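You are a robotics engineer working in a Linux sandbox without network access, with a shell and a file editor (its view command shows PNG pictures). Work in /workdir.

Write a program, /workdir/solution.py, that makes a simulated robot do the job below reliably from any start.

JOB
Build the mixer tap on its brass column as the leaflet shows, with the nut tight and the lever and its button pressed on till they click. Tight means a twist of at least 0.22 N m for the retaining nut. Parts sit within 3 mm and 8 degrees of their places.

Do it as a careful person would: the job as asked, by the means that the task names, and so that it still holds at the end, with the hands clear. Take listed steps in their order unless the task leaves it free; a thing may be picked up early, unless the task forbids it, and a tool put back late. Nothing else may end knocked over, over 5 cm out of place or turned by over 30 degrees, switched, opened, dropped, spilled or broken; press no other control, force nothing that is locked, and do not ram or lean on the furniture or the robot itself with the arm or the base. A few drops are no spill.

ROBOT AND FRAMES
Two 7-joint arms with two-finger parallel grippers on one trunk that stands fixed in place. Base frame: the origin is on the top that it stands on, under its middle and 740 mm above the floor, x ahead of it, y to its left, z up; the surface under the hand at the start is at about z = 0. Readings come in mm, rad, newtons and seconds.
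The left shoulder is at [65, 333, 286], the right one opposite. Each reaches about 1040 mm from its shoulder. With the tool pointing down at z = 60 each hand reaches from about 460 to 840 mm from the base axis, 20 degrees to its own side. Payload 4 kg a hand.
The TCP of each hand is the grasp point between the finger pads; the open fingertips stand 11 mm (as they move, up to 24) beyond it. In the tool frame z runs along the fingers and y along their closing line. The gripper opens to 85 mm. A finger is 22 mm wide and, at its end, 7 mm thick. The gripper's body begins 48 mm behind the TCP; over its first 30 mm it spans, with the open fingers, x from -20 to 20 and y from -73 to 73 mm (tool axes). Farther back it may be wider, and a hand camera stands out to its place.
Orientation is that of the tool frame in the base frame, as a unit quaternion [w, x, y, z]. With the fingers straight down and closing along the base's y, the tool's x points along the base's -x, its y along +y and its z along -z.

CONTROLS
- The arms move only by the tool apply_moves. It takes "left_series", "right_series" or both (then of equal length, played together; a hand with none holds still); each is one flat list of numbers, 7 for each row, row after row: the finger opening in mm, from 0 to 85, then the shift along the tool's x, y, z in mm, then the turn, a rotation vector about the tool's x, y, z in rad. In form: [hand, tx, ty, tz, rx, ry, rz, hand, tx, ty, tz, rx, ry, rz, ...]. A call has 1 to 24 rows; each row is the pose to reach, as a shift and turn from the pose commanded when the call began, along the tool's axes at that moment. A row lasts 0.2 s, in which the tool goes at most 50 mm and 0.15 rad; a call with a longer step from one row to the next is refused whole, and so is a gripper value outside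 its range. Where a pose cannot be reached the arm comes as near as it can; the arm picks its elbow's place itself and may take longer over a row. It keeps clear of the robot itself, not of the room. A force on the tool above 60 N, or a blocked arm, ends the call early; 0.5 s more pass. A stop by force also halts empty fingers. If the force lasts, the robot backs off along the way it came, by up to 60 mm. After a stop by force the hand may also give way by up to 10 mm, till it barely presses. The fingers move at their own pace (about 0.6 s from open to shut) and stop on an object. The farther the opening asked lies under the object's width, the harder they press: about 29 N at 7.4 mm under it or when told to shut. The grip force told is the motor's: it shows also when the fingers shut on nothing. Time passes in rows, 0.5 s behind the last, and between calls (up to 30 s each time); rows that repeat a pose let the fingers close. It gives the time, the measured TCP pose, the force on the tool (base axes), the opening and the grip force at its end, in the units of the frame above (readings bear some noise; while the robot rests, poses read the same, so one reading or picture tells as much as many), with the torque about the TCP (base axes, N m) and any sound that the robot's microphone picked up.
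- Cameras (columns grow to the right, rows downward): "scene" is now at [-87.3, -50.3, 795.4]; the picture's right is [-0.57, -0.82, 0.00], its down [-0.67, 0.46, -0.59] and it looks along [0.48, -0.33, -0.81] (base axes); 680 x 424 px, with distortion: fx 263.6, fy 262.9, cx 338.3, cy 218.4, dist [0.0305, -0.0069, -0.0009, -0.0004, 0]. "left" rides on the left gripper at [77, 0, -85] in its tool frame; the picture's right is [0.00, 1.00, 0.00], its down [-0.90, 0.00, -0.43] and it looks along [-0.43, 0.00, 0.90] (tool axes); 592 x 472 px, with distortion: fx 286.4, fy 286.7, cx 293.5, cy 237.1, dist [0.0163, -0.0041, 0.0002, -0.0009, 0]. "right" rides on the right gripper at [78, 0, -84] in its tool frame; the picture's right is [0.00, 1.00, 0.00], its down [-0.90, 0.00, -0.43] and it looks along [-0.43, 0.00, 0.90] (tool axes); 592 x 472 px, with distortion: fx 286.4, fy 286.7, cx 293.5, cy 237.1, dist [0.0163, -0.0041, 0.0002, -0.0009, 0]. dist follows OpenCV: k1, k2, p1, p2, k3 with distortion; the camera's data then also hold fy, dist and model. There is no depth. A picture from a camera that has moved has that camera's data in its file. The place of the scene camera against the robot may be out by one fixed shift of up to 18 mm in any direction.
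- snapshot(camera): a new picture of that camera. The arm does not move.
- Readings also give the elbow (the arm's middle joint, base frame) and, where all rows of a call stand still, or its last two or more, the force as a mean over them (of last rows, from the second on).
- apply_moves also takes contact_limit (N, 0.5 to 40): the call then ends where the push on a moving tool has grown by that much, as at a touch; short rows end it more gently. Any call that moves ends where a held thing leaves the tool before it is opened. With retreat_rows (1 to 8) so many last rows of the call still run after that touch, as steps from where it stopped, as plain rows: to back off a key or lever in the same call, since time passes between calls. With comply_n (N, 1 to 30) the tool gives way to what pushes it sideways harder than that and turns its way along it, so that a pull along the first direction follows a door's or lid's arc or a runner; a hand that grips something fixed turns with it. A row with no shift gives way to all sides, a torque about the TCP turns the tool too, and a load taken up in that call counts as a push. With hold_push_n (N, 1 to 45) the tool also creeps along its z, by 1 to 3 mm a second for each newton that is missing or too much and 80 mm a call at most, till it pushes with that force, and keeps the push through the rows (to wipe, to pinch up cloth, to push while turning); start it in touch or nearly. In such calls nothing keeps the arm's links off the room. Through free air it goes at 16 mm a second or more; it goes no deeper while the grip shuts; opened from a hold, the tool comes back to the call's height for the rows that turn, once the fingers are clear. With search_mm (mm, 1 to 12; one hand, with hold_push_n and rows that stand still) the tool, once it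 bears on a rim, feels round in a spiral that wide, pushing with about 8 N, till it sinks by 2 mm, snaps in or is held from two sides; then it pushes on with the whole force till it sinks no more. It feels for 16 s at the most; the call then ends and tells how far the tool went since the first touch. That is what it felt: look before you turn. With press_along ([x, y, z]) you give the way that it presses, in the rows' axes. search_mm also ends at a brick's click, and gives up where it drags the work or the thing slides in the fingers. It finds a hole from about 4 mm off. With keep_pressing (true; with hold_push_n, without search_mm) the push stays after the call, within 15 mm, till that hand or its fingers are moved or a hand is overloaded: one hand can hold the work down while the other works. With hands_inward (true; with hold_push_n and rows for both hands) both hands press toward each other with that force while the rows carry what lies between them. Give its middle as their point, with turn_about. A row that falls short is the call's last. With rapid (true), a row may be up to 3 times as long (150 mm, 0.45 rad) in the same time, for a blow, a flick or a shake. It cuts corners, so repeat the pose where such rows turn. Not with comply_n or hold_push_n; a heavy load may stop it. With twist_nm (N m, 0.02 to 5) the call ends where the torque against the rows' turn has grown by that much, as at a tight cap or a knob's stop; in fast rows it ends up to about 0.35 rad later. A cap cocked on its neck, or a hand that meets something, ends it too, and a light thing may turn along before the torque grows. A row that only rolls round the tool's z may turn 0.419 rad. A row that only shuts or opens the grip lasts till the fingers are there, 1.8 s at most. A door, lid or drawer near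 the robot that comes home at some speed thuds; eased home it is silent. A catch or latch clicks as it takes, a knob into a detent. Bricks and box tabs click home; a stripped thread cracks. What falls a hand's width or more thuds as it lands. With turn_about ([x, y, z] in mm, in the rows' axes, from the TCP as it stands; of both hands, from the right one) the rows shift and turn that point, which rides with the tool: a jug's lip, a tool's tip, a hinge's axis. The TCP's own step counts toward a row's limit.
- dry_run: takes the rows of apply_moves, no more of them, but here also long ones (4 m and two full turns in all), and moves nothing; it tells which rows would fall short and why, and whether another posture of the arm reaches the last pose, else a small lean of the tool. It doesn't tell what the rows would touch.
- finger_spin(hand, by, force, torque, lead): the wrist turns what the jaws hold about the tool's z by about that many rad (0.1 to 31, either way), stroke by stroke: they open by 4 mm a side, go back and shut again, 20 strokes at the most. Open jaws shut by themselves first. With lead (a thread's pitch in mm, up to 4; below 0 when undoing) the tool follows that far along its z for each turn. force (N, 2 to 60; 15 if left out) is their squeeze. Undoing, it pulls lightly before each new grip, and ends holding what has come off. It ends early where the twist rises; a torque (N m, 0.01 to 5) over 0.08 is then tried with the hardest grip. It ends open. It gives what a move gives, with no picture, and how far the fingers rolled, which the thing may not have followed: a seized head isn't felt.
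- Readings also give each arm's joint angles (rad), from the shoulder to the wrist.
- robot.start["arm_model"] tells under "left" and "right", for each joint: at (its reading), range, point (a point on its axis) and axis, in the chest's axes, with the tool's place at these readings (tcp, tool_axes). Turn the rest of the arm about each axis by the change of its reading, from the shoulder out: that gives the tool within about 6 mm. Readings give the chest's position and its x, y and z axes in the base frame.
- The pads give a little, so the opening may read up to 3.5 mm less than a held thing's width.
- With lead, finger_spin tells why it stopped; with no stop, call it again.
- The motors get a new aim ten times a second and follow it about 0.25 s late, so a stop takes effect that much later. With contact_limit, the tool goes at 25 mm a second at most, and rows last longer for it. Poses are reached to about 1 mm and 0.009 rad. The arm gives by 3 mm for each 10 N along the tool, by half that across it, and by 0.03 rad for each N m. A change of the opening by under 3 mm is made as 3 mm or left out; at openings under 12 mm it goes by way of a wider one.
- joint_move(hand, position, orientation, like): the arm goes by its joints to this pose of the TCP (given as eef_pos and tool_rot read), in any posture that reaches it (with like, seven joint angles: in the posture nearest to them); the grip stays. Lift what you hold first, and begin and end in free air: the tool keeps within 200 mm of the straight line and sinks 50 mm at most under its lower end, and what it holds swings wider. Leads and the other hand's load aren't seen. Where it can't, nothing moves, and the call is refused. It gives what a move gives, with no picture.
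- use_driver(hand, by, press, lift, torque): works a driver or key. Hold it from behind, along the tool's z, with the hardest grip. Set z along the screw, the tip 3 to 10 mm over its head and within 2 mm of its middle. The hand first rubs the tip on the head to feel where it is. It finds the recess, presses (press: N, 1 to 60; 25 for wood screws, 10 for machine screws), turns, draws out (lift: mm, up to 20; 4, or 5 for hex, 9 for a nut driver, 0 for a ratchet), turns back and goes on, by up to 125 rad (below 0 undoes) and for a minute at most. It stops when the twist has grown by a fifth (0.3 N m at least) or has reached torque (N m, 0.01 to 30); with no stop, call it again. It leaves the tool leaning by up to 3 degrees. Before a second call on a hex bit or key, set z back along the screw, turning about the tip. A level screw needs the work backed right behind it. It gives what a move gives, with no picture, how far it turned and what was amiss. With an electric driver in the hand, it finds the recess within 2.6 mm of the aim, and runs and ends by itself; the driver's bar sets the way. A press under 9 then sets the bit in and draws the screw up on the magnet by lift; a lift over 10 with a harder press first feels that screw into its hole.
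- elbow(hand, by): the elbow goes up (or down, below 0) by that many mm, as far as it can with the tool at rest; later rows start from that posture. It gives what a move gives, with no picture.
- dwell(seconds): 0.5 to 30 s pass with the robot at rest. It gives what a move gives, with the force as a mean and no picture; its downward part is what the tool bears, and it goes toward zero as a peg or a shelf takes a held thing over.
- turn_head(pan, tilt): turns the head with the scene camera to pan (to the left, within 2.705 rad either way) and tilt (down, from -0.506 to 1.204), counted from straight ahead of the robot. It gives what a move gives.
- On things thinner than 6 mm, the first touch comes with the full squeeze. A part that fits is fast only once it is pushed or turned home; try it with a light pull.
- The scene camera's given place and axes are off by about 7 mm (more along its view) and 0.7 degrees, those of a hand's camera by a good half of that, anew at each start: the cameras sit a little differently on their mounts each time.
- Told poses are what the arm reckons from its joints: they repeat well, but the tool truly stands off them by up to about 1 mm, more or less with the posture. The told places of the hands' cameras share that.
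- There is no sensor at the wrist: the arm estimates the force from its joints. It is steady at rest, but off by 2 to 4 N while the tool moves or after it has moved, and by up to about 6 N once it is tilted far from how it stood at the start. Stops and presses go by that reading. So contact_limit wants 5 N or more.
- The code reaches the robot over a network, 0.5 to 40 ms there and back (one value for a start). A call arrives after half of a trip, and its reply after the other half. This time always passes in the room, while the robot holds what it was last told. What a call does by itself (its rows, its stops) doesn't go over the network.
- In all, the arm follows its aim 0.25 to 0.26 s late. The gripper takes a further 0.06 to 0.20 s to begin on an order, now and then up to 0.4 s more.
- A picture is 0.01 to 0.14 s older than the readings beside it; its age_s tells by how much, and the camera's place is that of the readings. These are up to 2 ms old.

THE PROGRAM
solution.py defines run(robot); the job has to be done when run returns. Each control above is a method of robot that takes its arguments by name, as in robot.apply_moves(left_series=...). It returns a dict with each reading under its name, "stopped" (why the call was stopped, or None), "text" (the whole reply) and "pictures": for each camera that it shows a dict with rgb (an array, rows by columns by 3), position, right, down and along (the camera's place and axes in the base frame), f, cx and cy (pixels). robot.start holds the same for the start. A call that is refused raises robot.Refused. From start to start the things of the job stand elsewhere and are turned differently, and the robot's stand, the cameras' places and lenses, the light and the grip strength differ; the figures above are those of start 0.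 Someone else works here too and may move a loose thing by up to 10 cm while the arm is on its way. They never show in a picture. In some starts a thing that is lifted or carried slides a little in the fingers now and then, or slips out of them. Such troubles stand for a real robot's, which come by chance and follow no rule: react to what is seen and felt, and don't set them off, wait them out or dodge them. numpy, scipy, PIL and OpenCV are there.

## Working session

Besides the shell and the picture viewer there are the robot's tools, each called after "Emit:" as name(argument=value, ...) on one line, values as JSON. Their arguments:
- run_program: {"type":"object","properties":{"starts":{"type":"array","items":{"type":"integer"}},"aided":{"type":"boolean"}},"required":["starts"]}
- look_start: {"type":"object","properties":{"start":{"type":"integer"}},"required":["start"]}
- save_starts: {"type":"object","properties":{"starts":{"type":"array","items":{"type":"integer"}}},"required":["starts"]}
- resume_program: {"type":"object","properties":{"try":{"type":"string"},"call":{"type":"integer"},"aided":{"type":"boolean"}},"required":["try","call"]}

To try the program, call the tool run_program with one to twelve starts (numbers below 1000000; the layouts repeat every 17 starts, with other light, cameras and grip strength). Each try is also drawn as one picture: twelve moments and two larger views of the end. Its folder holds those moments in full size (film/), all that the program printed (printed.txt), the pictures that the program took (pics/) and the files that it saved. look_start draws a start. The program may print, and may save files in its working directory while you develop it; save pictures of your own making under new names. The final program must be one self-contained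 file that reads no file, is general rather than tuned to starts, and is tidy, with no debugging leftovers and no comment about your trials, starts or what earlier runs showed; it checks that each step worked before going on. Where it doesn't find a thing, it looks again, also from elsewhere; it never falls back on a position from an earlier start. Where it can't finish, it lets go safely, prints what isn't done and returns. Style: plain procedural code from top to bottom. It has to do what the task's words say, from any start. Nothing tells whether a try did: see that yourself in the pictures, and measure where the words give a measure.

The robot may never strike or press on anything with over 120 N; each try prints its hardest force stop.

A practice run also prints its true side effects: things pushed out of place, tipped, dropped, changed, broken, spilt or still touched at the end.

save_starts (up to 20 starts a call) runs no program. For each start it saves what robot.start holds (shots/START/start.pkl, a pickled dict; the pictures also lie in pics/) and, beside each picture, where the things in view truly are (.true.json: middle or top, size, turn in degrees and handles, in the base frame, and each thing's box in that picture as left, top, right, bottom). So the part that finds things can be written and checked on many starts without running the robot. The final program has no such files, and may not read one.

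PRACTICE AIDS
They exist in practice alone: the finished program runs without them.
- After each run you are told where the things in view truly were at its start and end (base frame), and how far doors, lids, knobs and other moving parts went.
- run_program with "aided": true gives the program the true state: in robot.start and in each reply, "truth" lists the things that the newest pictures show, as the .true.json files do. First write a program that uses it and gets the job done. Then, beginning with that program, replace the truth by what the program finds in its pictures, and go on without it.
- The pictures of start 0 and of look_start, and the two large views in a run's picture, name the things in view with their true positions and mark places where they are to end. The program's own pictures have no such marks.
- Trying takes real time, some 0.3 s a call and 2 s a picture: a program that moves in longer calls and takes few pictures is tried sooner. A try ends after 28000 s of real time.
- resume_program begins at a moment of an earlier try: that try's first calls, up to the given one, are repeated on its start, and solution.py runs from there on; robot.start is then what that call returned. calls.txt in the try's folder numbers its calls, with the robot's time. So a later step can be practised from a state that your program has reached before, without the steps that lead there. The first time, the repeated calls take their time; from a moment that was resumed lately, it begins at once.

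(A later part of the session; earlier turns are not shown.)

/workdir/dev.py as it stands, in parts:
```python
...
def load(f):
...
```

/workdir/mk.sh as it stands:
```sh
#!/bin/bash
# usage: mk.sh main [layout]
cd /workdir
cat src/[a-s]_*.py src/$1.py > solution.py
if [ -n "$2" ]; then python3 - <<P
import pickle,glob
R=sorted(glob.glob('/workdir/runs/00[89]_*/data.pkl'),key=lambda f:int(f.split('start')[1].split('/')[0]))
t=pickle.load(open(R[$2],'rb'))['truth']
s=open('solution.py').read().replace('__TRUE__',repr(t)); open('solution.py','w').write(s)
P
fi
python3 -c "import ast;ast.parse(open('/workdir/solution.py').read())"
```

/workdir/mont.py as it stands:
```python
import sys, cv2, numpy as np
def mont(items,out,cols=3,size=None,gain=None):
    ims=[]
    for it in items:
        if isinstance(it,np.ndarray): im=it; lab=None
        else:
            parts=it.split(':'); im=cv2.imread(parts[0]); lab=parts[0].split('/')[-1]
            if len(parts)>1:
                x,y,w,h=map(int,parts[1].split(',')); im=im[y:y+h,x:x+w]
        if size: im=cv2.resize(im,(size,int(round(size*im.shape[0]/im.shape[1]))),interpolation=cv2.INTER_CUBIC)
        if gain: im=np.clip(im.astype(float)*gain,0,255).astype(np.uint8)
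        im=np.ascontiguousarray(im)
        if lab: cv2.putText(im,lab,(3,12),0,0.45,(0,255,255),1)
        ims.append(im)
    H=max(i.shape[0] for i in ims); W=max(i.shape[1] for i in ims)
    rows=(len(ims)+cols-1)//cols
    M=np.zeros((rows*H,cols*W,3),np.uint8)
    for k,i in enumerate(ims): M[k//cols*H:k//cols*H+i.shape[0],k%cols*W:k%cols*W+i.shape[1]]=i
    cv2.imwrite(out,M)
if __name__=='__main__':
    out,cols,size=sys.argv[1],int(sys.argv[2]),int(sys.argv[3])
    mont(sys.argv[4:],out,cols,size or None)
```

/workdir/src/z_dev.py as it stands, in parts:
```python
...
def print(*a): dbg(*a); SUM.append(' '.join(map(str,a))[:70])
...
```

```bash
cd /workdir; tail -n 190 runs/058_start7214/calls.txt | cut -c1-150
```

```text
516 1027.2 s apply_moves
517 1027.3 s snapshot
518 1027.4 s dry_run
519 1029.5 s apply_moves
520 1029.5 s snapshot
521 1029.6 s dry_run
522 1032.3 s apply_moves
523 1032.4 s snapshot
524 1032.5 s dry_run
525 1035.2 s apply_moves
526 1035.2 s snapshot
527 1035.3 s dry_run
528 1039.9 s apply_moves
529 1042.8 s apply_moves
530 1042.8 s snapshot
531 1051.7 s dry_run
532 1056.3 s apply_moves
533 1059.2 s apply_moves
534 1063.0 s joint_move
535 1063.1 s dry_run
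536 1067.4 s apply_moves
537 1067.5 s snapshot
538 1068.2 s dry_run
539 1070.1 s apply_moves
540 1070.2 s snapshot
541 1070.8 s dry_run
542 1075.4 s apply_moves
543 1076.9 s apply_moves
544 1076.9 s snapshot
545 1077.6 s dry_run
546 1080.6 s apply_moves
547 1080.6 s snapshot
548 1087.7 s dry_run
549 1089.9 s apply_moves
550 1089.9 s snapshot
551 1090.6 s dry_run
552 1095.2 s apply_moves
553 1095.2 s snapshot
554 1095.9 s dry_run
555 1100.4 s apply_moves
556 1104.2 s apply_moves
557 1104.2 s snapshot
558 1104.9 s dry_run
559 1109.4 s apply_moves
560 1111.0 s apply_moves
561 1111.0 s dry_run
562 1114.2 s apply_moves
563 1114.2 s snapshot
564 1119.9 s dry_run
565 1123.8 s apply_moves
566 1123.9 s snapshot
567 1124.5 s dry_run
568 1128.5 s apply_moves
569 1128.5 s dry_run
570 1132.5 s apply_moves
571 1132.5 s snapshot
572 1133.2 s dry_run
573 1137.5 s apply_moves
574 1137.6 s snapshot
575 1138.3 s dry_run
576 1141.6 s apply_moves
577 1141.7 s dry_run
578 1146.2 s apply_moves
579 1147.3 s apply_moves
580 1147.4 s snapshot
581 1154.7 s dry_run
582 1159.7 s apply_moves
583 1160.6 s apply_moves
584 1164.9 s apply_moves
585 1166.5 s apply_moves
586 1173.4 s apply_moves
587 1174.4 s apply_moves
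588 1175.3 s apply_moves
589 1176.2 s apply_moves
590 1178.2 s apply_moves
591 1179.7 s apply_moves
592 1180.9 s apply_moves
593 1181.5 s dry_run
594 1184.2 s apply_moves
595 1184.2 s snapshot
596 1189.7 s dry_run
597 1193.5 s apply_moves
598 1193.5 s snapshot
599 1193.6 s dry_run
600 1198.1 s apply_moves
601 1199.0 s apply_moves
602 1199.1 s snapshot
603 1199.2 s dry_run
604 1203.5 s apply_moves
605 1203.5 s snapshot
606 1203.6 s dry_run
607 1208.1 s apply_moves
608 1209.1 s apply_moves
609 1209.1 s snapshot
610 1209.2 s dry_run
611 1211.5 s apply_moves
612 1211.6 s snapshot
613 1211.6 s dry_run
614 1215.0 s apply_moves
615 1215.0 s snapshot
616 1215.1 s dry_run
617 1219.8 s apply_moves
618 1220.8 s apply_moves
619 1220.8 s dry_run
620 1224.8 s apply_moves
621 1224.8 s snapshot
622 1224.9 s dry_run
623 1229.4 s apply_moves
624 1231.0 s apply_moves
625 1231.0 s snapshot
626 1231.1 s dry_run
627 1235.7 s apply_moves
628 1239.4 s apply_moves
629 1239.5 s snapshot
630 1239.6 s dry_run
631 1244.1 s apply_moves
632 1246.0 s apply_moves
633 1246.1 s snapshot
634 1246.2 s dry_run
635 1250.7 s apply_moves
636 1253.6 s apply_moves
637 1253.7 s snapshot
638 1262.2 s dry_run
639 1265.8 s apply_moves
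640 1265.8 s snapshot
641 1266.5 s dry_run
642 1268.5 s apply_moves
643 1268.5 s snapshot
644 1269.2 s dry_run
645 1273.7 s apply_moves
646 1275.2 s apply_moves
647 1275.2 s snapshot
648 1276.0 s dry_run
649 1278.9 s apply_moves
650 1278.9 s snapshot
651 1285.9 s dry_run
652 1288.6 s apply_moves
653 1288.6 s snapshot
654 1289.3 s dry_run
655 1291.2 s apply_moves
656 1291.3 s snapshot
657 1292.0 s dry_run
658 1295.7 s apply_moves
659 1295.8 s dry_run
660 1299.8 s apply_moves
661 1299.9 s snapshot
662 1300.6 s dry_run
663 1304.5 s apply_moves
664 1304.6 s dry_run
665 1309.2 s apply_moves
666 1310.2 s apply_moves
667 1310.2 s snapshot
668 1317.6 s dry_run
669 1322.3 s apply_moves
670 1323.2 s apply_moves
671 1323.3 s dry_run
672 1325.6 s apply_moves
673 1325.6 s snapshot
674 1326.2 s dry_run
675 1330.7 s apply_moves
676 1330.8 s snapshot
677 1331.3 s dry_run
678 1335.8 s apply_moves
679 1339.5 s apply_moves
680 1339.6 s snapshot
681 1340.1 s dry_run
682 1344.5 s apply_moves
683 1344.5 s snapshot
684 1350.8 s dry_run
685 1353.2 s apply_moves
686 1353.2 s dry_run
687 1356.4 s apply_moves
688 1356.4 s snapshot
689 1357.1 s dry_run
690 1361.7 s apply_moves
691 1361.7 s snapshot
692 1362.4 s dry_run
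693 1366.9 s apply_moves
694 1370.7 s apply_moves
695 1370.7 s snapshot
696 1371.4 s dry_run
697 1376.0 s apply_moves
698 1377.5 s apply_moves
699 1377.6 s dry_run
700 1380.9 s apply_moves
701 1380.9 s snapshot
702 1391.2 s dry_run
703 1394.5 s apply_moves
704 1394.6 s dry_run
705 1395.7 s apply_moves
```

```bash
cd /workdir; cat show.py; cat dev.py; cat src/d_cam.py; ls runs/058_start7214/pics | grep png | tr '\n' ' '; cat runs/058_start7214/pics/760_left.json
```

```text
exec(open('dev.py').read())
# usage: show.py run cols size [substring ...]
d=load(glob.glob(f'runs/{sys.argv[1]}*/data.pkl')[0]); ims=[]
for i,v in enumerate(d['log']):
    if len(sys.argv)>4 and not any((s.isdigit() and int(s)==i) or (not s.isdigit() and s in v['tag']) for s in sys.argv[4:]): continue
    im=bgr(v); cv2.putText(im,f"{i} {v['tag']}",(5,22),0,0.8,(0,255,255),2); ims.append(im)
mont(ims,'v/a.png',int(sys.argv[2]),int(sys.argv[3]))
import pickle,json,glob,time,sys
for f in sorted(glob.glob('/workdir/src/[a-s]_*.py')): exec(compile(open(f).read(),f,'exec'))
from mont import mont
np.set_printoptions(precision=2,suppress=True,linewidth=200)
def fresh():
    state.setdefault('bench',{})
    state.update(mount={c:np.zeros(6) for c in ('left','right','scene')},offset={c:np.zeros(3) for c in ('left','right','scene')})
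fresh(); state["swivel"]=0.0
def load(f):
    d=pickle.load(open(f,'rb'))
    d['log']=[View(v,rgb=cv2.imdecode(v['rgb'],1)) for v in d['log']]
    state.update(model=d['model'],chest=d['chest'])
    L=d['log']
    for a,b in zip(L,L[1:]):
        if a.get('truth') is not None and b.get('truth'):
            a['truth']=a['truth']+[t for t in b['truth'] if t['foot_top_z'][0]<10 and not any(u['name']==t['name'] and (t['name']!='glide ring' or np.linalg.norm(np.subtract(u['centre'],t['centre']))<30) for u in a['truth'])]
    return d
def bgr(v): return np.ascontiguousarray(v['rgb'][:,:,::-1])

RUNS=sorted(glob.glob('/workdir/runs/00[89]_*/data.pkl'),key=lambda f:int(f.split('start')[1].split('/')[0]))
def draw(v,pts,size=400,margin=20,extra=None,box=None):
    px=project(v,pts); 
    if box is None:
        c=(px.max(0)+px.min(0))/2; r=(px.max(0)-px.min(0)).max()/2+margin
    else: c,r=box
    k=size/(2*r); M=np.array([[k,0,size/2-k*c[0]],[0,k,size/2-k*c[1]]])
    im=cv2.warpAffine(np.clip(shades(v)[:,:,2::-1]*[100,120,100],0,255).astype(np.uint8),M,(size,size),flags=cv2.INTER_CUBIC)
    for p in px@M[:,:2].T+M[:,2]: cv2.circle(im,(int(p[0]*8),int(p[1]*8)),8,(255,0,255),-1,cv2.LINE_AA,3)
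    if extra is not None:
        for p in extra@M[:,:2].T+M[:,2]: cv2.circle(im,(int(p[0]*8),int(p[1]*8)),8,(0,255,255),-1,cv2.LINE_AA,3)
    return im
from scipy.optimize import least_squares
def geofit(views,outline,placed,guess,reaches,prior):
    """outline(x,eye)->(rows,visible); everything may depend on x"""
    x=np.array(guess,float); guess=x.copy(); prior=np.array(prior,float)
    for reach in reaches:
        E=[]
        for v in views:
            p,A,m=placed(x,v); eye=A.T@(camera_pose(v,m)[0]-p)
            rows,vis=outline(x,eye); vis=vis&in_sight(v,p+rows[:,:3]@A.T)
            if not vis.any(): continue
            r=rows[vis]; px=project(v,p+r[:,:3]@A.T,m); n=left_of(px,project(v,p+(r[:,:3]+0.1*r[:,3:6])@A.T,m))
            o,s=find_edges(v,px,n,r[:,6:],reach); E.append((v,eye,vis,px+n*o[:,None],n,np.clip((s-0.04)/0.12,0,1)))
        def res(x):
            out=[]
            for v,eye,vis,f,n,w in E:
                p,A,m=placed(x,v); r=outline(x,eye)[0][vis]
                out.append(w*np.sum((project(v,p+r[:,:3]@A.T,m)-f)*n,1))
            return np.concatenate(out+[(x-guess)/prior*0.3])
        s=least_squares(res,x,loss='cauchy',f_scale=max(0.4,reach/4),x_scale=prior,max_nfev=12); x=s.x
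    r=s.fun[:-len(x)]
    return x,float(np.median(np.abs(r))),E

import os
CAL=pickle.load(open('/workdir/cal.pkl','rb'))
_cache={}
def layout(i):
    if i not in _cache: _cache[i]=load(RUNS[i])
    d=_cache[i]; fresh(); state['bench']={}; state.update(model=d['model'],chest=d['chest'])
    state['column']={}
    for h,(c,yaw,m) in CAL[i].items(): state['mount'][h]=m; state['column'][h]=c; state['front']=turn((yaw+np.pi)*UP); state['plate']=c
    state.update(built=[],top=98,held=None,parked={h:True for h in HANDS},leaflet=leaflet_block(state['plate']+[65,0,0],0,260))
    for v in d['log']: 
        if v['tag'] in('cal','survey'): colours(v)
    return d
def seen_truth(d,v,name):
    ts=[t for t in (v['truth'] or []) if t['name']==name] or d['truth'][name]
    return min(ts,key=lambda t:np.linalg.norm(project(v,np.array(t['centre']))-[293,190]))
def crop(v,c,r,size=300,gain=1):
    px=project(v,np.array(c,float)); k=size/(2*r*286/np.linalg.norm(camera_pose(v)[0]-c)); M=np.array([[k,0,size/2-k*px[0]],[0,k,size/2-k*px[1]]])
    return cv2.warpAffine(np.clip(shades(v)[:,:,2::-1]*[100,120,100]*gain,0,255).astype(np.uint8),M,(size,size),flags=cv2.INTER_CUBIC)
def true_pose(t):
    n=t['name']; c=np.array(t['centre'],float); A=turn(np.radians(t['yaw']-90)*UP)
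    if n=='swivel spout': A=A@turn([0,np.radians(t['tilt']),0]); return c-A@[73,0,39.5],A
    c[2]=t['foot_top_z'][0]
    if n=='tap lever': c=c-37*A[:,0]
    if n=='mixer cartridge': c=c-2*A[:,0]
    return c,A
NAMES={'foot ring': 'foot ring', 'glide ring': 'glide ring', 'swivel spout': 'spout', 'mixer cartridge': 'cartridge', 'retaining nut': 'nut', 'limiter ring': 'limiter ring', 'cover dome': 'dome', 'tap lever': 'lever', 'cover button': 'button'}

def dbg(*a): print(*a)
def trace(*a): pass
def note(*a): pass
def tag(*a): pass
def run_data(r):
    f=glob.glob(f'/workdir/runs/{r}*/data.pkl')[0]; d=load(f); state['bench']={}
    state.update({k:d[k] for k in('mount','column','front','plate','leaflet')}); state.update(built=[],top=98,held=None,parked={h:True for h in HANDS},doubts=[]); state['poor eyes']=[]; state['bad grips']=[]
    for v in d['log']:
        if v['tag'] in('cal',''): colours(v)
    fresh(); state['mount']=dict(d['mount'])
    if d.get('offset'): state['offset']=d['offset']
    else: recal(d,f)
    return d
def recal(d,f):
    g=f.replace('data.pkl','recal.pkl')
    if not os.path.exists(g):
        out={}
        for h in d['column']:
            V=[v for v in d['log'] if v['camera']==h and v['tag']=='cal']; state['offset'][h]=told_offset(V)
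            out[h]=(state['offset'][h],)+fit_plate(V,d['column'][h]-state['offset'][h]*[1,1,0],bearing(-state['front'][:,0]),d['mount'][h])
        pickle.dump(out,open(g,'wb'))
    for h,(e,c,yaw,m,met) in pickle.load(open(g,'rb')).items(): state['offset'][h]=e; state['column'][h]=c; state['mount'][h]=m
PLATE={}
def plate_true(start):
    if not PLATE:
        for i in range(17):
            c=np.mean([x[0] for x in CAL[i].values()],0); PLATE[i]=np.array([round((c[0]-35)/50)*50+35,round((c[1]-15)/50)*50+15,0.])
    return PLATE[start%17]
def shot(s):
    r=pickle.load(open(f'/workdir/shots/{s}/start.pkl','rb')); fresh(); state['bench']={}; state['reply']=r
    return [as_view(c,p) for c,p in r['pictures'].items()]
def all_runs(first=8):
    """yields (label, data) with state set up"""
    for i in range(17):
        if first>9: break
        d=layout(i); state['doubts']=[]; state['views']=[v for v in d['log'] if v['camera'] in CAL[i]]
        state['leaflet']=find_leaflet([v for v in state['views'] if v['tag'] in('cal','survey')])
        d['views']=state['views']; yield f'L{i}',d
        _cache.pop(i)
    for f in sorted(glob.glob('/workdir/runs/0*/data.pkl')):
        r=f.split('/')[3]
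        if int(r[:3])<max(first,23): continue
        d=run_data(r)
        if not d['column']: continue
        d['views']=[v for v in d['log'] if v['camera'] in d['column']]; yield r[1:3]+'_'+r.split('start')[1],d
def lk_crop(d,i,n,size=220):
    v=d['log'][i]; eye=camera_pose(v)[0]; t=min([t for t in v['truth'] if NAMES.get(t['name'])==n],key=lambda t:np.hypot(*(t['centre']-eye)[:2])); c=np.array(t['centre'])
    R={'lever':65,'spout':115,'button':25,'cartridge':38,'limiter ring':30}.get(n,45)
    im=crop(v,c,R,size); px=project(v,c); r=R*286/np.linalg.norm(eye-c); k=size/(2*r); M=np.array([[k,0,size/2-k*px[0]],[0,k,size/2-k*px[1]]])
    return np.vstack([im,cv2.cvtColor((cv2.warpAffine(likeness(v,PARTS[n]['tint']),M,(size,size))*255).astype(np.uint8),8)])
def get(lab):
    return layout(int(lab[1:])) if lab[0]=='L' else run_data('0%s_start%s'%tuple(lab.split('_')))


# ---------------------------------------------------------------- cameras

CAMERA_PLACE, CAMERA_TILT = np.array([77.0, 0.0, -84.6]), 0.445     # of a hand's camera, in the tool frame


def as_view(camera, picture):
    """A picture with all that is needed to measure in it."""
    view = View(camera=camera, rgb=np.asarray(picture["rgb"]), dist=np.array(picture["dist"], float),
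                told=(np.array(picture["position"], float),
                      np.column_stack([picture["right"], picture["down"], picture["along"]])),
                lens=np.array([[picture["f"], 0, picture["cx"]], [0, picture["fy"], picture["cy"]], [0, 0, 1.0]]))
    if camera in HANDS:
        view["tool"], view["width"] = pose(camera), state["reply"][camera + "_width"]
    note(view) #DBG
    return view


def look(camera):
    return as_view(camera, call("snapshot", camera=camera)["pictures"][camera])


def camera_pose(view, mount=None):
    """The told place and axes of the camera, corrected by how it sits on its mount."""
    mount = state["mount"][view["camera"]] if mount is None else mount
    position, axes = view["told"]
    return position - state["offset"][view["camera"]] + axes @ mount[:3], axes @ turn(mount[3:])


def told_offset(views):
    """The steady shift between the told places of a hand's camera and the told poses of its tool."""
    slope = np.vstack([np.hstack([np.eye(3), view["told"][1]]) for view in views] + [0.02 * np.eye(6)])
    shifts = [view["told"][0] - view["tool"][0] - view["tool"][1] @ CAMERA_PLACE for view in views] + [np.zeros(6)]
    return np.linalg.lstsq(slope, np.concatenate(shifts), rcond=None)[0][:3]


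def project(view, points, mount=None):
    """The pixels at which a view shows these points."""
    position, axes = camera_pose(view, mount)
    local = (np.asarray(points, float) - position) @ axes
    depth = np.maximum(local[..., 2], 1e-3)
    x, y = np.clip(local[..., 0] / depth, -2, 2), np.clip(local[..., 1] / depth, -2, 2)
    k1, k2, p1, p2 = view["dist"][:4]
    r2 = x * x + y * y
    gain = 1 + k1 * r2 + k2 * r2 * r2
    u = x * gain + 2 * p1 * x * y + p2 * (r2 + 2 * x * x)
    v = y * gain + 2 * p2 * x * y + p1 * (r2 + 2 * y * y)
    lens = view["lens"]
    return np.stack([lens[0, 0] * u + lens[0, 2], lens[1, 1] * v + lens[1, 2]], axis=-1)


def sample(image, pixels):
    """The image's values between its pixels; zero outside it."""
    shape = pixels.shape[:-1]
    flat = pixels.reshape(-1, 2).astype(np.float32)
    padded = np.concatenate([flat, np.zeros((-len(flat) % 512, 2), np.float32)]).reshape(-1, 512, 2)
    values = cv2.remap(image, padded, None, cv2.INTER_LINEAR)
    return values.reshape((-1,) + image.shape[2:])[:len(flat)].reshape(shape + image.shape[2:])


def in_sight(view, points):
    """Which points lie inside the picture and are not behind the hand's own fingers."""
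    position, axes = camera_pose(view)
    pixels = project(view, points)
    rows, columns = view["rgb"].shape[:2]
    u, v = pixels[..., 0], pixels[..., 1]
    inside = (u > 2) & (u < columns - 3) & (v > 2) & (v < rows - 3) & ((points - position) @ axes[:, 2] > 20)
    if view["camera"] in HANDS:
        tcp, tool = view["tool"]
        eye, local = (position - tcp) @ tool, (points - tcp) @ tool
        gap, tip = view["width"] / 2, fingertip(view["width"])
        for x in (12, 0, -12):
            part = (eye[0] - x) / np.maximum(eye[0] - local[..., 0], 1e-3)
            aside, depth = np.abs(eye[1] + part * (local[..., 1] - eye[1])), eye[2] + part * (local[..., 2] - eye[2])
            finger = (aside > gap - 1.5) & (depth < tip + 2) & ((aside < gap + 11) | (depth < tip - 16))
            inside &= ~((part < 1) & (finger | (depth < -30)))
    return inside


def ground(x_range, y_range, pitch, height):
    """A level grid of points."""
    xs, ys = np.meshgrid(np.arange(*x_range, pitch), np.arange(*y_range, pitch), indexing="ij")
    return np.stack([xs, ys, np.full(xs.shape, float(height))], axis=-1)


def bench_colour(view, logs):
    """The commonest green on the bench in this view or, if it shows too little, in the camera's last one."""
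    points = ground((-60, 560), (-1200, 800), 5, 0).reshape(-1, 3)
    seen = sample(cv2.blur(logs, (3, 3)), project(view, points[in_sight(view, points)]))
    red, blue = seen[:, 1], seen[:, 2]
    seen = seen[(red + blue < -0.16) & (red > -0.5) & (red < 0.15) & (blue > -0.6) & (blue < 0.05)]
    if len(seen) > 400:
        counts, reds, blues = np.histogram2d(seen[:, 1], seen[:, 2], 65, [[-0.5, 0.15], [-0.6, 0.05]])
        i, j = np.unravel_index(cv2.GaussianBlur(counts, (0, 0), 2).argmax(), counts.shape)
        common = np.hypot(seen[:, 1] - reds[i], seen[:, 2] - blues[j]) < 0.06
        state["bench"][view["camera"]] = np.median(seen[common], axis=0)
    return state["bench"].get(view["camera"], np.float32([4.7, -0.17, -0.23]))


@lru_cache(2)
def colours(view):
    """Per pixel: brightness, redness and blueness, as logarithms against the green of the bench."""
    logs = np.log(cv2.GaussianBlur(view["rgb"].astype(np.float32), (0, 0), 0.7) + 6)
    logs = np.dstack([logs.mean(axis=2), logs[..., 0] - logs[..., 1], logs[..., 2] - logs[..., 1]])
    if "bench" not in view:
        view["bench"] = bench_colour(view, logs)
    return logs - view["bench"]


def peaks(score, spacing, least):
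    """Indices of the local maxima above a least value, the best first."""
    tops = cv2.dilate(score, np.ones((2 * spacing + 1,) * 2, np.uint8))
    found = np.argwhere((score >= tops) & (score > least))
    return [tuple(index) for index in found[np.argsort(-score[tuple(found.T)])]]

000_left.png 000_right.png 000_scene.png 014_left.png 019_left.png 024_left.png 028_left.png 034_left.png 038_left.png 043_left.png 051_right.png 056_right.png 061_right.png 065_right.png 072_right.png 076_right.png 081_right.png 088_left.png 093_left.png 096_left.png 102_left.png 106_left.png 109_left.png 116_right.png 121_right.png 124_right.png 129_right.png 134_right.png 137_right.png 143_right.png 150_left.png 154_left.png 158_left.png 182_right.png 188_left.png 208_left.png 213_left.png 222_left.png 227_left.png 230_left.png 234_left.png 240_right.png 245_right.png 248_right.png 252_right.png 260_left.png 265_left.png 275_left.png 280_left.png 288_left.png 297_left.png 302_right.png 305_right.png 325_left.png 330_left.png 350_right.png 353_right.png 386_left.png 389_left.png 409_left.png 412_left.png 426_left.png 429_left.png 433_left.png 436_left.png 440_left.png 443_left.png 451_right.png 454_right.png 457_right.png 460_right.png 463_right.png 466_right.png 471_left.png 474_left.png 478_left.png 483_right.png 486_right.png 490_right.png 496_left.png 499_left.png 504_left.png 507_left.png 512_right.png 515_right.png 519_right.png 525_left.png 529_left.png 532_left.png 536_left.png 540_left.png 544_left.png 547_left.png 552_left.png 555_left.png 558_left.png 561_left.png 566_right.png 570_right.png 573_right.png 576_right.png 579_right.png 583_right.png 591_right.png 594_right.png 598_right.png 601_right.png 604_right.png 607_right.png 611_right.png 618_left.png 621_left.png 626_right.png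 629_right.png 635_left.png 651_left.png 654_left.png 658_left.png 661_left.png 665_left.png 668_left.png 671_left.png 677_right.png 681_right.png 686_right.png 690_right.png 694_right.png 697_right.png 700_right.png 704_right.png 707_right.png 710_right.png 713_right.png 718_left.png 725_right.png 731_left.png 734_left.png 738_left.png 741_left.png 746_right.png 749_right.png 753_right.png 760_left.png {"position": [548.8, 91.3, 234.5], "right": [0.7096, -0.7046, -0.0034], "down": [-0.4407, -0.4476, 0.7782], "along": [-0.5498, -0.5507, -0.628], "f": 286.4, "cx": 293.5, "cy": 237.1, "fy": 286.7, "dist": [0.0163, -0.0041, 0.0002, -0.0009, 0], "model": "radial", "age_s": 0.032}
```

```bash
cd /workdir; cat src/z_dev.py; cat src/e_fit.py; cat src/g_parts.py
```

```text
import pickle,time,resource
LOG=[]; CALLS=[0]; TRACE=[]; OUT=open('log.txt','w'); SUM=[]
RENAME={'spout':'swivel spout','cartridge':'mixer cartridge','nut':'retaining nut','dome':'cover dome','lever':'tap lever','button':'cover button'}
def dbg(*a): OUT.write(' '.join(map(str,a))+'\n'); OUT.flush()
_print=print
def print(*a): dbg(*a); SUM.append(' '.join(map(str,a))[:70])
def note(v): v['tag']=''; v['truth']=state.get('snap truth') or state['reply'].get('truth'); v['call']=CALLS[0]; LOG.append(v)
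def tag(*a):
    LOG[-1]['tag']=' '.join(a[::-1])
    if state['held']: LOG[-1]['held']=dict(state['held'])
def true_held():
    h=state['held']; ts=[t for t in state['reply'].get('truth') or [] if t['name']==RENAME.get(h['name'],h['name'])]
    if not ts: return None
    tool=pose(h['hand']); t=min(ts,key=lambda t:np.linalg.norm(t['centre']-tool[0]))
    return tool[1].T@(t['centre']-tool[0]),t
def trace(name,r):
    CALLS[0]+=1
    if r.get('stopped') and name!='finger_spin' and 'changed by as much' not in r['stopped']: dbg('  STOP',CALLS[0],name,r['stopped'][:120])
    if r.get('heard'): dbg('  HEARD',CALLS[0],r['heard'])
    if name=='snapshot': state['snap truth']=r.get('truth')
    if 't' not in r: return
    h=state.get('held')
    TRACE.append(dict(call=CALLS[0],name=name,t=r['t'],stopped=r.get('stopped'),heard=r.get('heard'),held=h and (h['hand'],h['name']),truth=h and r.get('truth'),
        **{k:(pose(k),r[k+'_width'],r[k+'_contact_force'],r[k+'_torque'],r[k+'_grip_force']) for k in HANDS},q={k:(r[k+'_joint angles'],r[k+'_elbow']) for k in HANDS}))
    for k in HANDS: state['q3']=max(state.get('q3',0),abs(r[k+'_joint angles'][2]))
    x=h and true_held()
    if x and state['opening'][h['hand']]==0:
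        if 'c0' not in h: h['c0']=h['c1']=x[0]
        if np.linalg.norm(x[0]-h['c1'])>1.8:
            dbg('  SLID',CALLS[0],name,np.round(x[0]-h['c0'],1),'tilt',x[1]['tilt'],'z',x[1]['foot_top_z'],'w',r[h['hand']+'_width']); h['c1']=x[0]
def true_pose(t):
    n=t['name']; c=np.array(t['centre'],float); A=turn(np.radians(t['yaw']-90)*UP)
    if n=='swivel spout': A=A@turn([0,np.radians(t['tilt']),0]); return c-A@[73,0,39.5],A
    c[2]=t['foot_top_z'][0]
    if n=='tap lever': c=c-37*A[:,0]
    if n=='mixer cartridge': c=c-2*A[:,0]
    return c,A
def truth_lying(name,ly,label='lying'):
    ts=[t for t in state['reply'].get('truth') or [] if t['name']==RENAME.get(name,name)]
    if not ts: return
    t=min(ts,key=lambda t:np.linalg.norm(true_pose(t)[0]-ly[0])); p,A=true_pose(t)
    dbg('  T',label,np.round(ly[0]-p,1),'tilt',round(float(np.degrees(np.arccos(min(1,ly[1][2,2]))))),t['tilt'],('yaw %.0f'%np.degrees(wrap(bearing(ly[1][:,0])-bearing(A[:,0]))) if name in KEYED else ''))
def truth_near(name,place):
    ts=[t for v in LOG[-4:] for t in v['truth'] or [] if t['name']==RENAME.get(name,name)]
    if ts: t=min(ts,key=lambda t:np.linalg.norm((t['centre']-place)[:2])); dbg('  T near',t['centre'],t['tilt'],t['yaw'])
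def truth_hold(): h=state['held']; truth_lying(h['name'],compose(pose(h['hand']),h['pose']),'hold')
STRESS=0; YAWS=[]; RNG=np.random.default_rng(int(time.time()*1000)%100000)
def stress(name,aim):
    if name=='cartridge' and YAWS: a=YAWS.pop(0); dbg(' stress yaw',a); return aim[0],turn(np.radians(a)*UP)@aim[1]
    if not STRESS: return aim
    d=heading(RNG.uniform(0,6.28))*STRESS*(0.5 if name=='spout' else 1); dbg(' stress',np.round(d@aim[1],1))
    return aim[0]+d,aim[1]
PROBE=0
DROP=0; DROPPED=set()
def maybe_drop(name):
    key=(name,state['done'])
    if key in DROPPED or RNG.random()>=DROP*{'button':7,'lever':3}.get(name,1): DROPPED.add(key); return
    DROPPED.add(key); h=state['held']['hand']; p,A=pose(h)
    for _ in range(30):
        to=(p+[RNG.uniform(-25,25),RNG.uniform(-25,25),RNG.uniform(10,40)],A@turn([RNG.uniform(-0.6,0.6),RNG.uniform(-1,1),0]))
        b=np.vstack([hand_balls(85),part_balls(name,state['held']['pose'])])
        if tilt_of(-to[1])<1 and can_follow(h,[to]) and clearance(b,line((p,A),to))>15 and (balls_at(b,[to])[0,:,2]-b[:,3]).min()>60: break
    else: return
    go(h,line((p,A),raised((p,A),20))+line(raised((p,A),20),to)); dbg('DROP',name,'tilt',round(tilt_of(carried()[1]),2),np.round(carried()[0]),'call',CALLS[0])
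    set_opening(h,85)
    raise Trouble('it was dropped on purpose')
DROPIN=0
def maybe_drop_in(name,aim,entry):
    key=('in',state['done'])
    if key in DROPPED or RNG.random()>=DROPIN: DROPPED.add(key); return
    DROPPED.add(key); h=state['held']['hand']; z=RNG.uniform(max(entry-22,3),entry+9)
    if lower(aim,z): return
    dbg('DROPIN',name,'over top',round(z-entry,1),'call',CALLS[0])
    follow(h,[pose(h)]*2,state['held']['width']+8); follow(h,[pose(h)]*2,state['held']['width']+5); state['held']['width0']=state['held']['width']; state['reply'][h+'_width']=0
    raise Trouble('it was dropped on purpose')
def save():
    log=[{k:(cv2.imencode('.png',x)[1] if k=='rgb' else x) for k,x in v.items() if k in('camera','rgb','told','lens','dist','tool','width','tag','truth','call','held','bench')} for v in LOG]
    pickle.dump(dict(log=log,trace=TRACE,**{k:state.get(k) for k in('mount','offset','column','front','model','chest','plate','leaflet')}),open('data.pkl','wb'))
_run=run
def run(robot):
    np.set_printoptions(precision=2,suppress=True); t0=time.time()
    try: _run(robot)
    except Exception:
        import traceback; dbg('CRASH',traceback.format_exc()[-900:]); _print('CRASH')
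    finally:
        save()
    dbg('calls',CALLS[0],'pics',len(LOG),'q3',state['q3'],'t',state['reply']['t'],'real',round(time.time()-t0),'cpu',round(time.process_time()),'MB',resource.getrusage(0).ru_maxrss//1024)
    _print(' | '.join(SUM[-4:]))
FORCE=0; FORCED=set(); _swing_away=swing_away
def swing_away(balls,nearness):
    if FORCE and state['done'] not in FORCED and 'spout' in state['built']:
        FORCED.add(state['done'])
        if RNG.random()<FORCE: dbg('FORCED swing'); nearness=np.inf
    return _swing_away(balls,nearness)

# ---------------------------------------------------------------- fitting outlines to pictures
# An outline is an array with a row for each edge point: the point, the edge's direction, and the change of colour
# (in the layers of shades) that is expected across the edge, from its right side to its left.

def edge_rows(points, directions, change):
    points = np.asarray(points, float)
    change = np.pad(unit(change), (0, 5 - len(change)))
    return np.hstack([points, np.broadcast_to(directions, points.shape), np.tile(change, (len(points), 1))])


def circle(radius, height, change, middle=(0, 0), count=48):
    """A level circle; change is the colour inside it less that outside it."""
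    angles = np.arange(count) * 2 * np.pi / count
    cos, sin = np.cos(angles), np.sin(angles)
    points = np.column_stack([middle[0] + radius * cos, middle[1] + radius * sin, np.full(count, height)])
    return edge_rows(points, np.column_stack([-sin, cos, 0 * cos]), change)


def stroke(start, end, change, count=8):
    return edge_rows(np.linspace(start, end, count), unit(np.subtract(end, start)), change)


def flanks(eye, start, end, radius, change, count=8):
    """The two outer edges of a round bar as the eye sees them; change is the bar's colour less that beside it."""
    start, end = np.array(start, float), np.array(end, float)
    along = unit(end - start)
    toward = eye - start - along * ((eye - start) @ along)
    near = min(radius / max(np.linalg.norm(toward), 1e-9), 1.0)
    toward = unit(toward + 1e-9)
    forth, aside = radius * near * toward, radius * np.sqrt(1 - near ** 2) * np.cross(along, toward)
    return np.vstack([stroke(start + forth + aside, end + forth + aside, change, count),
                      stroke(end + forth - aside, start + forth - aside, change, count)])


def drum(eye, radius, low, high, change):
    """The silhouette of a cylinder about the z axis."""
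    top, bottom = circle(radius, high, change), circle(radius, low, change)
    top[:, 3:6] *= np.sign(eye[2] - high)
    bottom[:, 3:6] *= np.sign(eye[2] - low)
    near = top[:, :2] @ eye[:2] > radius ** 2
    rows = [top[near != (eye[2] > high)], bottom[near != (eye[2] < low)]]
    count = int(np.hypot(*eye[:2]) / np.linalg.norm(eye) * (high - low) / 2.5)
    if near.any() and count > 1:
        rows.append(flanks(eye, (0, 0, low), (0, 0, high), radius, change, count))
    return np.vstack(rows)


def behind(points, eye, radius, low, high):
    """Which points an upright cylinder about the z axis hides from the eye."""
    along = eye - points
    climb = np.where(np.abs(along[:, 2]) < 1e-6, 1e-6, along[:, 2])
    first, last = np.sort([(low - points[:, 2]) / climb, (high - points[:, 2]) / climb], axis=0)
    first, last = np.maximum(first, 0), np.minimum(last, 1)
    nearest = -np.sum(points[:, :2] * along[:, :2], axis=1) / np.maximum(np.sum(along[:, :2] ** 2, axis=1), 1e-9)
    gap = np.linalg.norm(points[:, :2] + along[:, :2] * np.clip(nearest, first, last)[:, None], axis=1)
    return (last > first + 1e-6) & (gap < radius)


@lru_cache(7)
def shades(view):
    """The picture, scaled so that the bench reads 1 in each colour, and two more layers: how grey and blue it is."""
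    _, red, blue = colours(view).transpose(2, 0, 1)
    grey = np.clip(red / 0.17, 0, 1) * np.clip((blue + 0.2) / 0.15, 0, 1) * np.clip((0.42 - red) / 0.12, 0, 1)
    level, red, blue = view["bench"]
    bench = np.exp(level - (red + blue) / 3 + np.float32([red, 0, blue]))
    layers = np.dstack([(view["rgb"] + np.float32(6)) / bench, 0.5 * grey, 0.5 * likeness(view, BLUE)])
    return cv2.GaussianBlur(layers, (0, 0), 0.8)


def left_of(pixels, ahead):
    """Unit vectors across an edge in the picture, toward its left side."""
    along = ahead - pixels
    along /= np.maximum(np.linalg.norm(along, axis=-1, keepdims=True), 1e-9)
    return np.stack([along[..., 1], -along[..., 0]], axis=-1)


def find_edges(view, pixels, normals, change, reach):
    """For each edge point, the offset along its normal of the best edge within reach, and that edge's strength."""
    offsets = np.arange(-reach - 1.5, reach + 1.6, 0.5)
    profile = sample(shades(view), pixels[:, None] + normals[:, None] * offsets[None, :, None])
    strength = np.maximum(np.sum((profile[:, 4:] - profile[:, :-4]) * change[:, None], axis=-1), 0)
    offsets = offsets[2:-2]
    is_top = (strength[:, 1:-1] >= strength[:, :-2]) & (strength[:, 1:-1] > strength[:, 2:])
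    liking = np.sqrt(strength[:, 1:-1]) * is_top * np.exp(-0.5 * (offsets[1:-1] / reach) ** 2)
    rows, best = np.arange(len(pixels)), liking.argmax(axis=1) + 1
    before, top, after = strength[rows, best - 1], strength[rows, best], strength[rows, best + 1]
    fraction = np.clip(0.5 * (after - before) / np.maximum(2 * top - before - after, 1e-6), -0.5, 0.5)
    return offsets[best] + 0.5 * fraction, top * (liking.max(axis=1) > 0)


def fit(views, outline, placed, guess, reaches, prior=None):
    """Fits numbers so that an outline lies on the edges in the pictures.

    placed(numbers, view) gives the outline's position and axes and the camera's mount; outline(eye) gives the edges
    seen from a place in the outline's own frame. Returns the numbers and the share of edge points that were met.
    """
    numbers = np.array(guess, float)

    def pixels_of(values, view, points):
        position, axes, mount = placed(values, view)
        return project(view, position + points @ axes.T, mount)

    def misses(values):
        parts = [weight * np.sum((pixels_of(values, view, points) - found) * normals, axis=1)
                 for view, points, found, normals, weight in edges]
        return np.concatenate(parts)

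    for reach in reaches:
        edges = []
        for view in views:
            position, axes, mount = placed(numbers, view)
            rows = outline(axes.T @ (camera_pose(view, mount)[0] - position))
            rows = rows[in_sight(view, position + rows[:, :3] @ axes.T)]
            if len(rows):
                pixels = pixels_of(numbers, view, rows[:, :3])
                normals = left_of(pixels, pixels_of(numbers, view, rows[:, :3] + 0.1 * rows[:, 3:6]))
                offsets, strength = find_edges(view, pixels, normals, rows[:, 6:], reach)
                weight = np.clip((strength - 0.04) / 0.12, 0, 1)
                edges.append((view, rows[:, :3], pixels + normals * offsets[:, None], normals, weight))
        if sum(len(edge[1]) for edge in edges) < 12:
            return numbers, 0.0
        for _ in range(4):
            miss = misses(numbers)
            trust = 1 / (1 + (miss / max(0.4, reach / 4)) ** 2)
            slope = np.column_stack([(misses(numbers + 1e-4 * step) - miss) / 1e-4 for step in np.eye(len(numbers))])
            stiffness = 1e-6 + (0 if prior is None else 1 / np.square(prior)) * np.ones(len(numbers))
            numbers -= np.linalg.solve(slope.T @ (trust[:, None] * slope) + np.diag(stiffness),
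                                       slope.T @ (trust * miss) + stiffness * (numbers - guess))
    weight = np.concatenate([edge[4] for edge in edges])
    state['dbg_edges'], state['dbg_miss'] = edges, misses(numbers) #DBG
    return numbers, float(np.mean((np.abs(misses(numbers)) < 0.9 * weight) & (weight > 0.2)))



# ---------------------------------------------------------------- the parts
# A part's frame has its origin under the middle of its round body, z up its axis and x toward its tube, lug or handle.
# tint: the ranges of its redness, blueness and perhaps brightness
# face: the inner radius, outer radius and height of its top face
# grip: its width between the fingers, and how high over its underside the fingertips stay
# telltale: the radius, height and angle off the line of sight at which it shows its tint when it is on the tap

GREY, BRASS, RED = ((0.1, 0.38), (-0.17, 0.3), (-0.75, 9)), ((0.11, 0.48), (-3, -0.06)), ((0.62, 3), (-1, 0.6))
BLUE, TEAL = ((-3, 0.15), (0.38, 2)), ((-3, -0.13), (0.03, 0.6))
PARTS = {
    "foot ring": dict(tint=GREY, face=(22.7, 28, 11), radius=28.5, height=12, grip=(57, 1.5), telltale=(25, 12, 1.5)),
    "glide ring": dict(tint=GREY, face=(22.5, 28, 7.5), radius=28, height=8, grip=(56, 1.5), telltale=(22.5, 5, 0.3)),
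    "spout": dict(tint=GREY, face=(22.7, 27.3, 42), radius=26.5, height=42, grip=(21, None), telltale=(25, 42, 1.5)),
    "cartridge": dict(tint=BLUE, face=(0, 20, 22), radius=17.5, height=70, grip=(9, 49), telltale=(17.5, 30, 0.3)),
    "nut": dict(tint=BRASS, face=(0, 25, 26), radius=25.5, height=30, grip=(51, 8), telltale=(22, 16, 0.3)),
    "limiter ring": dict(tint=RED, face=(12, 16.5, 8), radius=16.5, height=9, grip=(33, 1.5), telltale=(12, 5.5, 0.3)),
    "dome": dict(tint=GREY, face=(18.4, 26, 42), radius=29, height=43, grip=(58, 12), telltale=(23, 41, 1.1)),
    "lever": dict(tint=GREY, face=(0, 20, 28), radius=21, height=28, grip=(42, 6), telltale=(17, 28, 1.5)),
    "button": dict(tint=TEAL, face=(0, 9, 13), radius=9, height=15, grip=(18, 5), telltale=(9, 10, 0.3)),
}
KEYED = ("spout", "cartridge", "lever")
LIGHTER, DARKER, GREYER, BLUER = (1, 0.5, 1, 2), (-1, -0.5, -1, -2), (0, 0, 0, 1), (0, 0, 0, 0, 1)
TUBE = np.array([[40, 0, 25.0], [140, 0, 63.0]])
SPOUT_TIP = 0.23                # how far the spout tips forward when it stands on the bench
HANDLE = np.array([[30, 0, 23.5], [88, 0, 32.5]])


def outline_of(name, eye, keyed=True):
    """The edges of a part that can be seen from a place in its own frame."""
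    if name == "foot ring":
        rows = [circle(22.7, 10.9, DARKER), circle(27.7, 11.3, LIGHTER)]
    elif name == "glide ring":
        rows = [circle(22.5, 7.2, DARKER), circle(28.3, 7.6, LIGHTER)]
    elif name == "spout":
        rows = [flanks(eye, *TUBE, 9, GREYER, 20)]
        if eye[2] > 42 + 0.5 * np.hypot(*eye[:2]):
            rows += [circle(22.5, 42, np.negative(GREYER)), circle(26.7, 42, GREYER)]
        else:
            rows += [drum(eye, 26, 0, 42, GREYER), flanks(eye, (161, 0, 31), (161, 0, 54), 10, GREYER, 8)]
    elif name == "cartridge":
        stem = [(4.3, -4.3, 69.6), (4.3, 4.3, 69.6), (-4.3, 4.3, 69.6), (-4.3, -4.3, 69.6)]
        lug = [(18, -3, 30), (21.4, -3, 30), (21.4, 3, 30), (18, 3, 30)]
        body, neck = drum(eye, 17.5, 0, 35.5, BLUER), drum(eye, 11.6, 35.5, 46.5, np.negative(BLUER))
        before_body = behind(neck[:, :3], 2 * neck[:, :3].mean(axis=0) - eye, 17, 0, 35.5)
        rows = [body[~behind(body[:, :3], eye, 13, 35, 47) & ~behind(body[:, :3], eye, 7, 35, 70)],
                neck[before_body & ~behind(neck[:, :3], eye, 7, 35, 70)]]
        if keyed:
            lug = np.vstack([stroke(lug[i], lug[i + 1], LIGHTER, 5)[1:-1] for i in range(3)])
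            rows += [lug[~behind(lug[:, :3], eye, 17, 0, 35)]]
            rows += [stroke(stem[i - 1], stem[i], LIGHTER, 5)[1:-1] for i in range(4)]
    elif name == "nut":
        rows = [circle(12.4, 29.4, (-1, -0.7, 0)), circle(25.5, 29.5, (1, 0.3, -0.3))]
    elif name == "limiter ring":
        rows = [circle(11.9, 7.8, (-1, 0.3, 0)), circle(16.9, 8, (1, -0.3, -0.2))]
    elif name == "dome":
        rows = [circle(18.4, 43, DARKER), circle(27.4, 38.9, LIGHTER)]
    elif name == "lever":
        rows = [circle(5.8, 28, DARKER, count=24), circle(20.5, 27.3, (1, 0, 1), count=36),
                stroke(HANDLE[0] - [0, 9.1, 0], HANDLE[1] - [0, 8.3, 0], (0.4, 0.2, 0.4, 2), 16),
                stroke(HANDLE[1] + [0, 8.3, 0], HANDLE[0] + [0, 9.1, 0], (0.4, 0.2, 0.4, 2), 16)]
    else:
        head, stub = drum(eye, 8.8, 5, 13.5, (-1, 0, 1)), drum(eye, 5, 0, 5, (-1, 0, 1))
        rows = [head[~behind(2 * head[:, :3] - eye, eye, 4.8, 0, 4.9)],
                stub[~behind(2 * stub[:, :3] - eye, eye, 9, 4.8, 13.7)]]
    return np.vstack(rows)


@lru_cache(3)
def likeness(view, tint):
    """Per pixel, from 0 to 1: how well its colour matches a tint."""
    light, red, blue = colours(view).transpose(2, 0, 1)
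    inside = [np.minimum(value - low, high - value) / blur + 0.5
              for value, (low, high), blur in zip((red, blue - 0.2 * light, light), tint, (0.08, 0.12, 0.3))]
    return np.clip(inside, 0, 1).prod(axis=0)


def spot(view, tint, face, x_range, y_range):
    """Scores (up to 1) and places of the round faces of this colour and size that the view shows."""
    inner, outer, height = face
    points = ground(x_range, y_range, 2.0, height)
    seen = in_sight(view, points)
    flat = sample(likeness(view, tint), project(view, points)) * seen
    x, y = np.meshgrid(*[np.arange(-40, 41, 2.0)] * 2, indexing="ij")
    radius, sector = np.hypot(x, y), np.floor(np.arctan2(y, x) / np.pi * 2 + 0.5) % 4

    def mean(image, mask):
        return cv2.filter2D(image, -1, (mask / mask.sum()).astype(np.float32), borderType=cv2.BORDER_CONSTANT)

    band = (radius >= inner) & (radius <= outer)
    arcs = np.array([mean(flat, band & (sector == k)) for k in range(4)])
    beside = mean(flat, (radius > outer + 4) & (radius < outer + 11))
    if inner:
        beside = np.maximum(beside, mean(flat, radius < inner - 3))
    score = (arcs.mean(axis=0) + arcs.min(axis=0)) / 2 - beside
    score *= mean(seen.astype(np.float32), radius < outer + 6) > 0.9
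    return [(float(score[index]), points[index] * [1, 1, 0]) for index in peaks(score, 8, 0.15)[:8]]
```

```bash
cd /workdir; ./mk.sh z_dev; python - <<'E'
import json,glob,cv2,numpy as np
from mont import mont
ims=[]
for f in sorted(glob.glob('runs/058_start7214/pics/*.png')):
    n=int(f.split('/')[-1][:3])
    if n<445: continue
    j=json.load(open(f[:-4]+'.json')); p=np.array([186,-15,22.])-j['position']
    d=p@j['along']
    if d<50: continue
    u=j['cx']+j['f']*(p@j['right'])/d; v=j['cy']+j['f']*(p@j['down'])/d
    if not(20<u<570 and 20<v<400): continue
    im=cv2.imread(f); r=60*286/d; k=120/r
    c=cv2.warpAffine(im,np.array([[k,0,120-k*u],[0,k,120-k*v]]),(240,240),flags=cv2.INTER_CUBIC)
    cv2.putText(c,f"{n} d{d:.0f}",(3,14),0,0.5,(0,255,255),1); ims.append(c)
print(len(ims)); mont(ims[:48],'v/a.png',8,200)
E
```

```text
54
```

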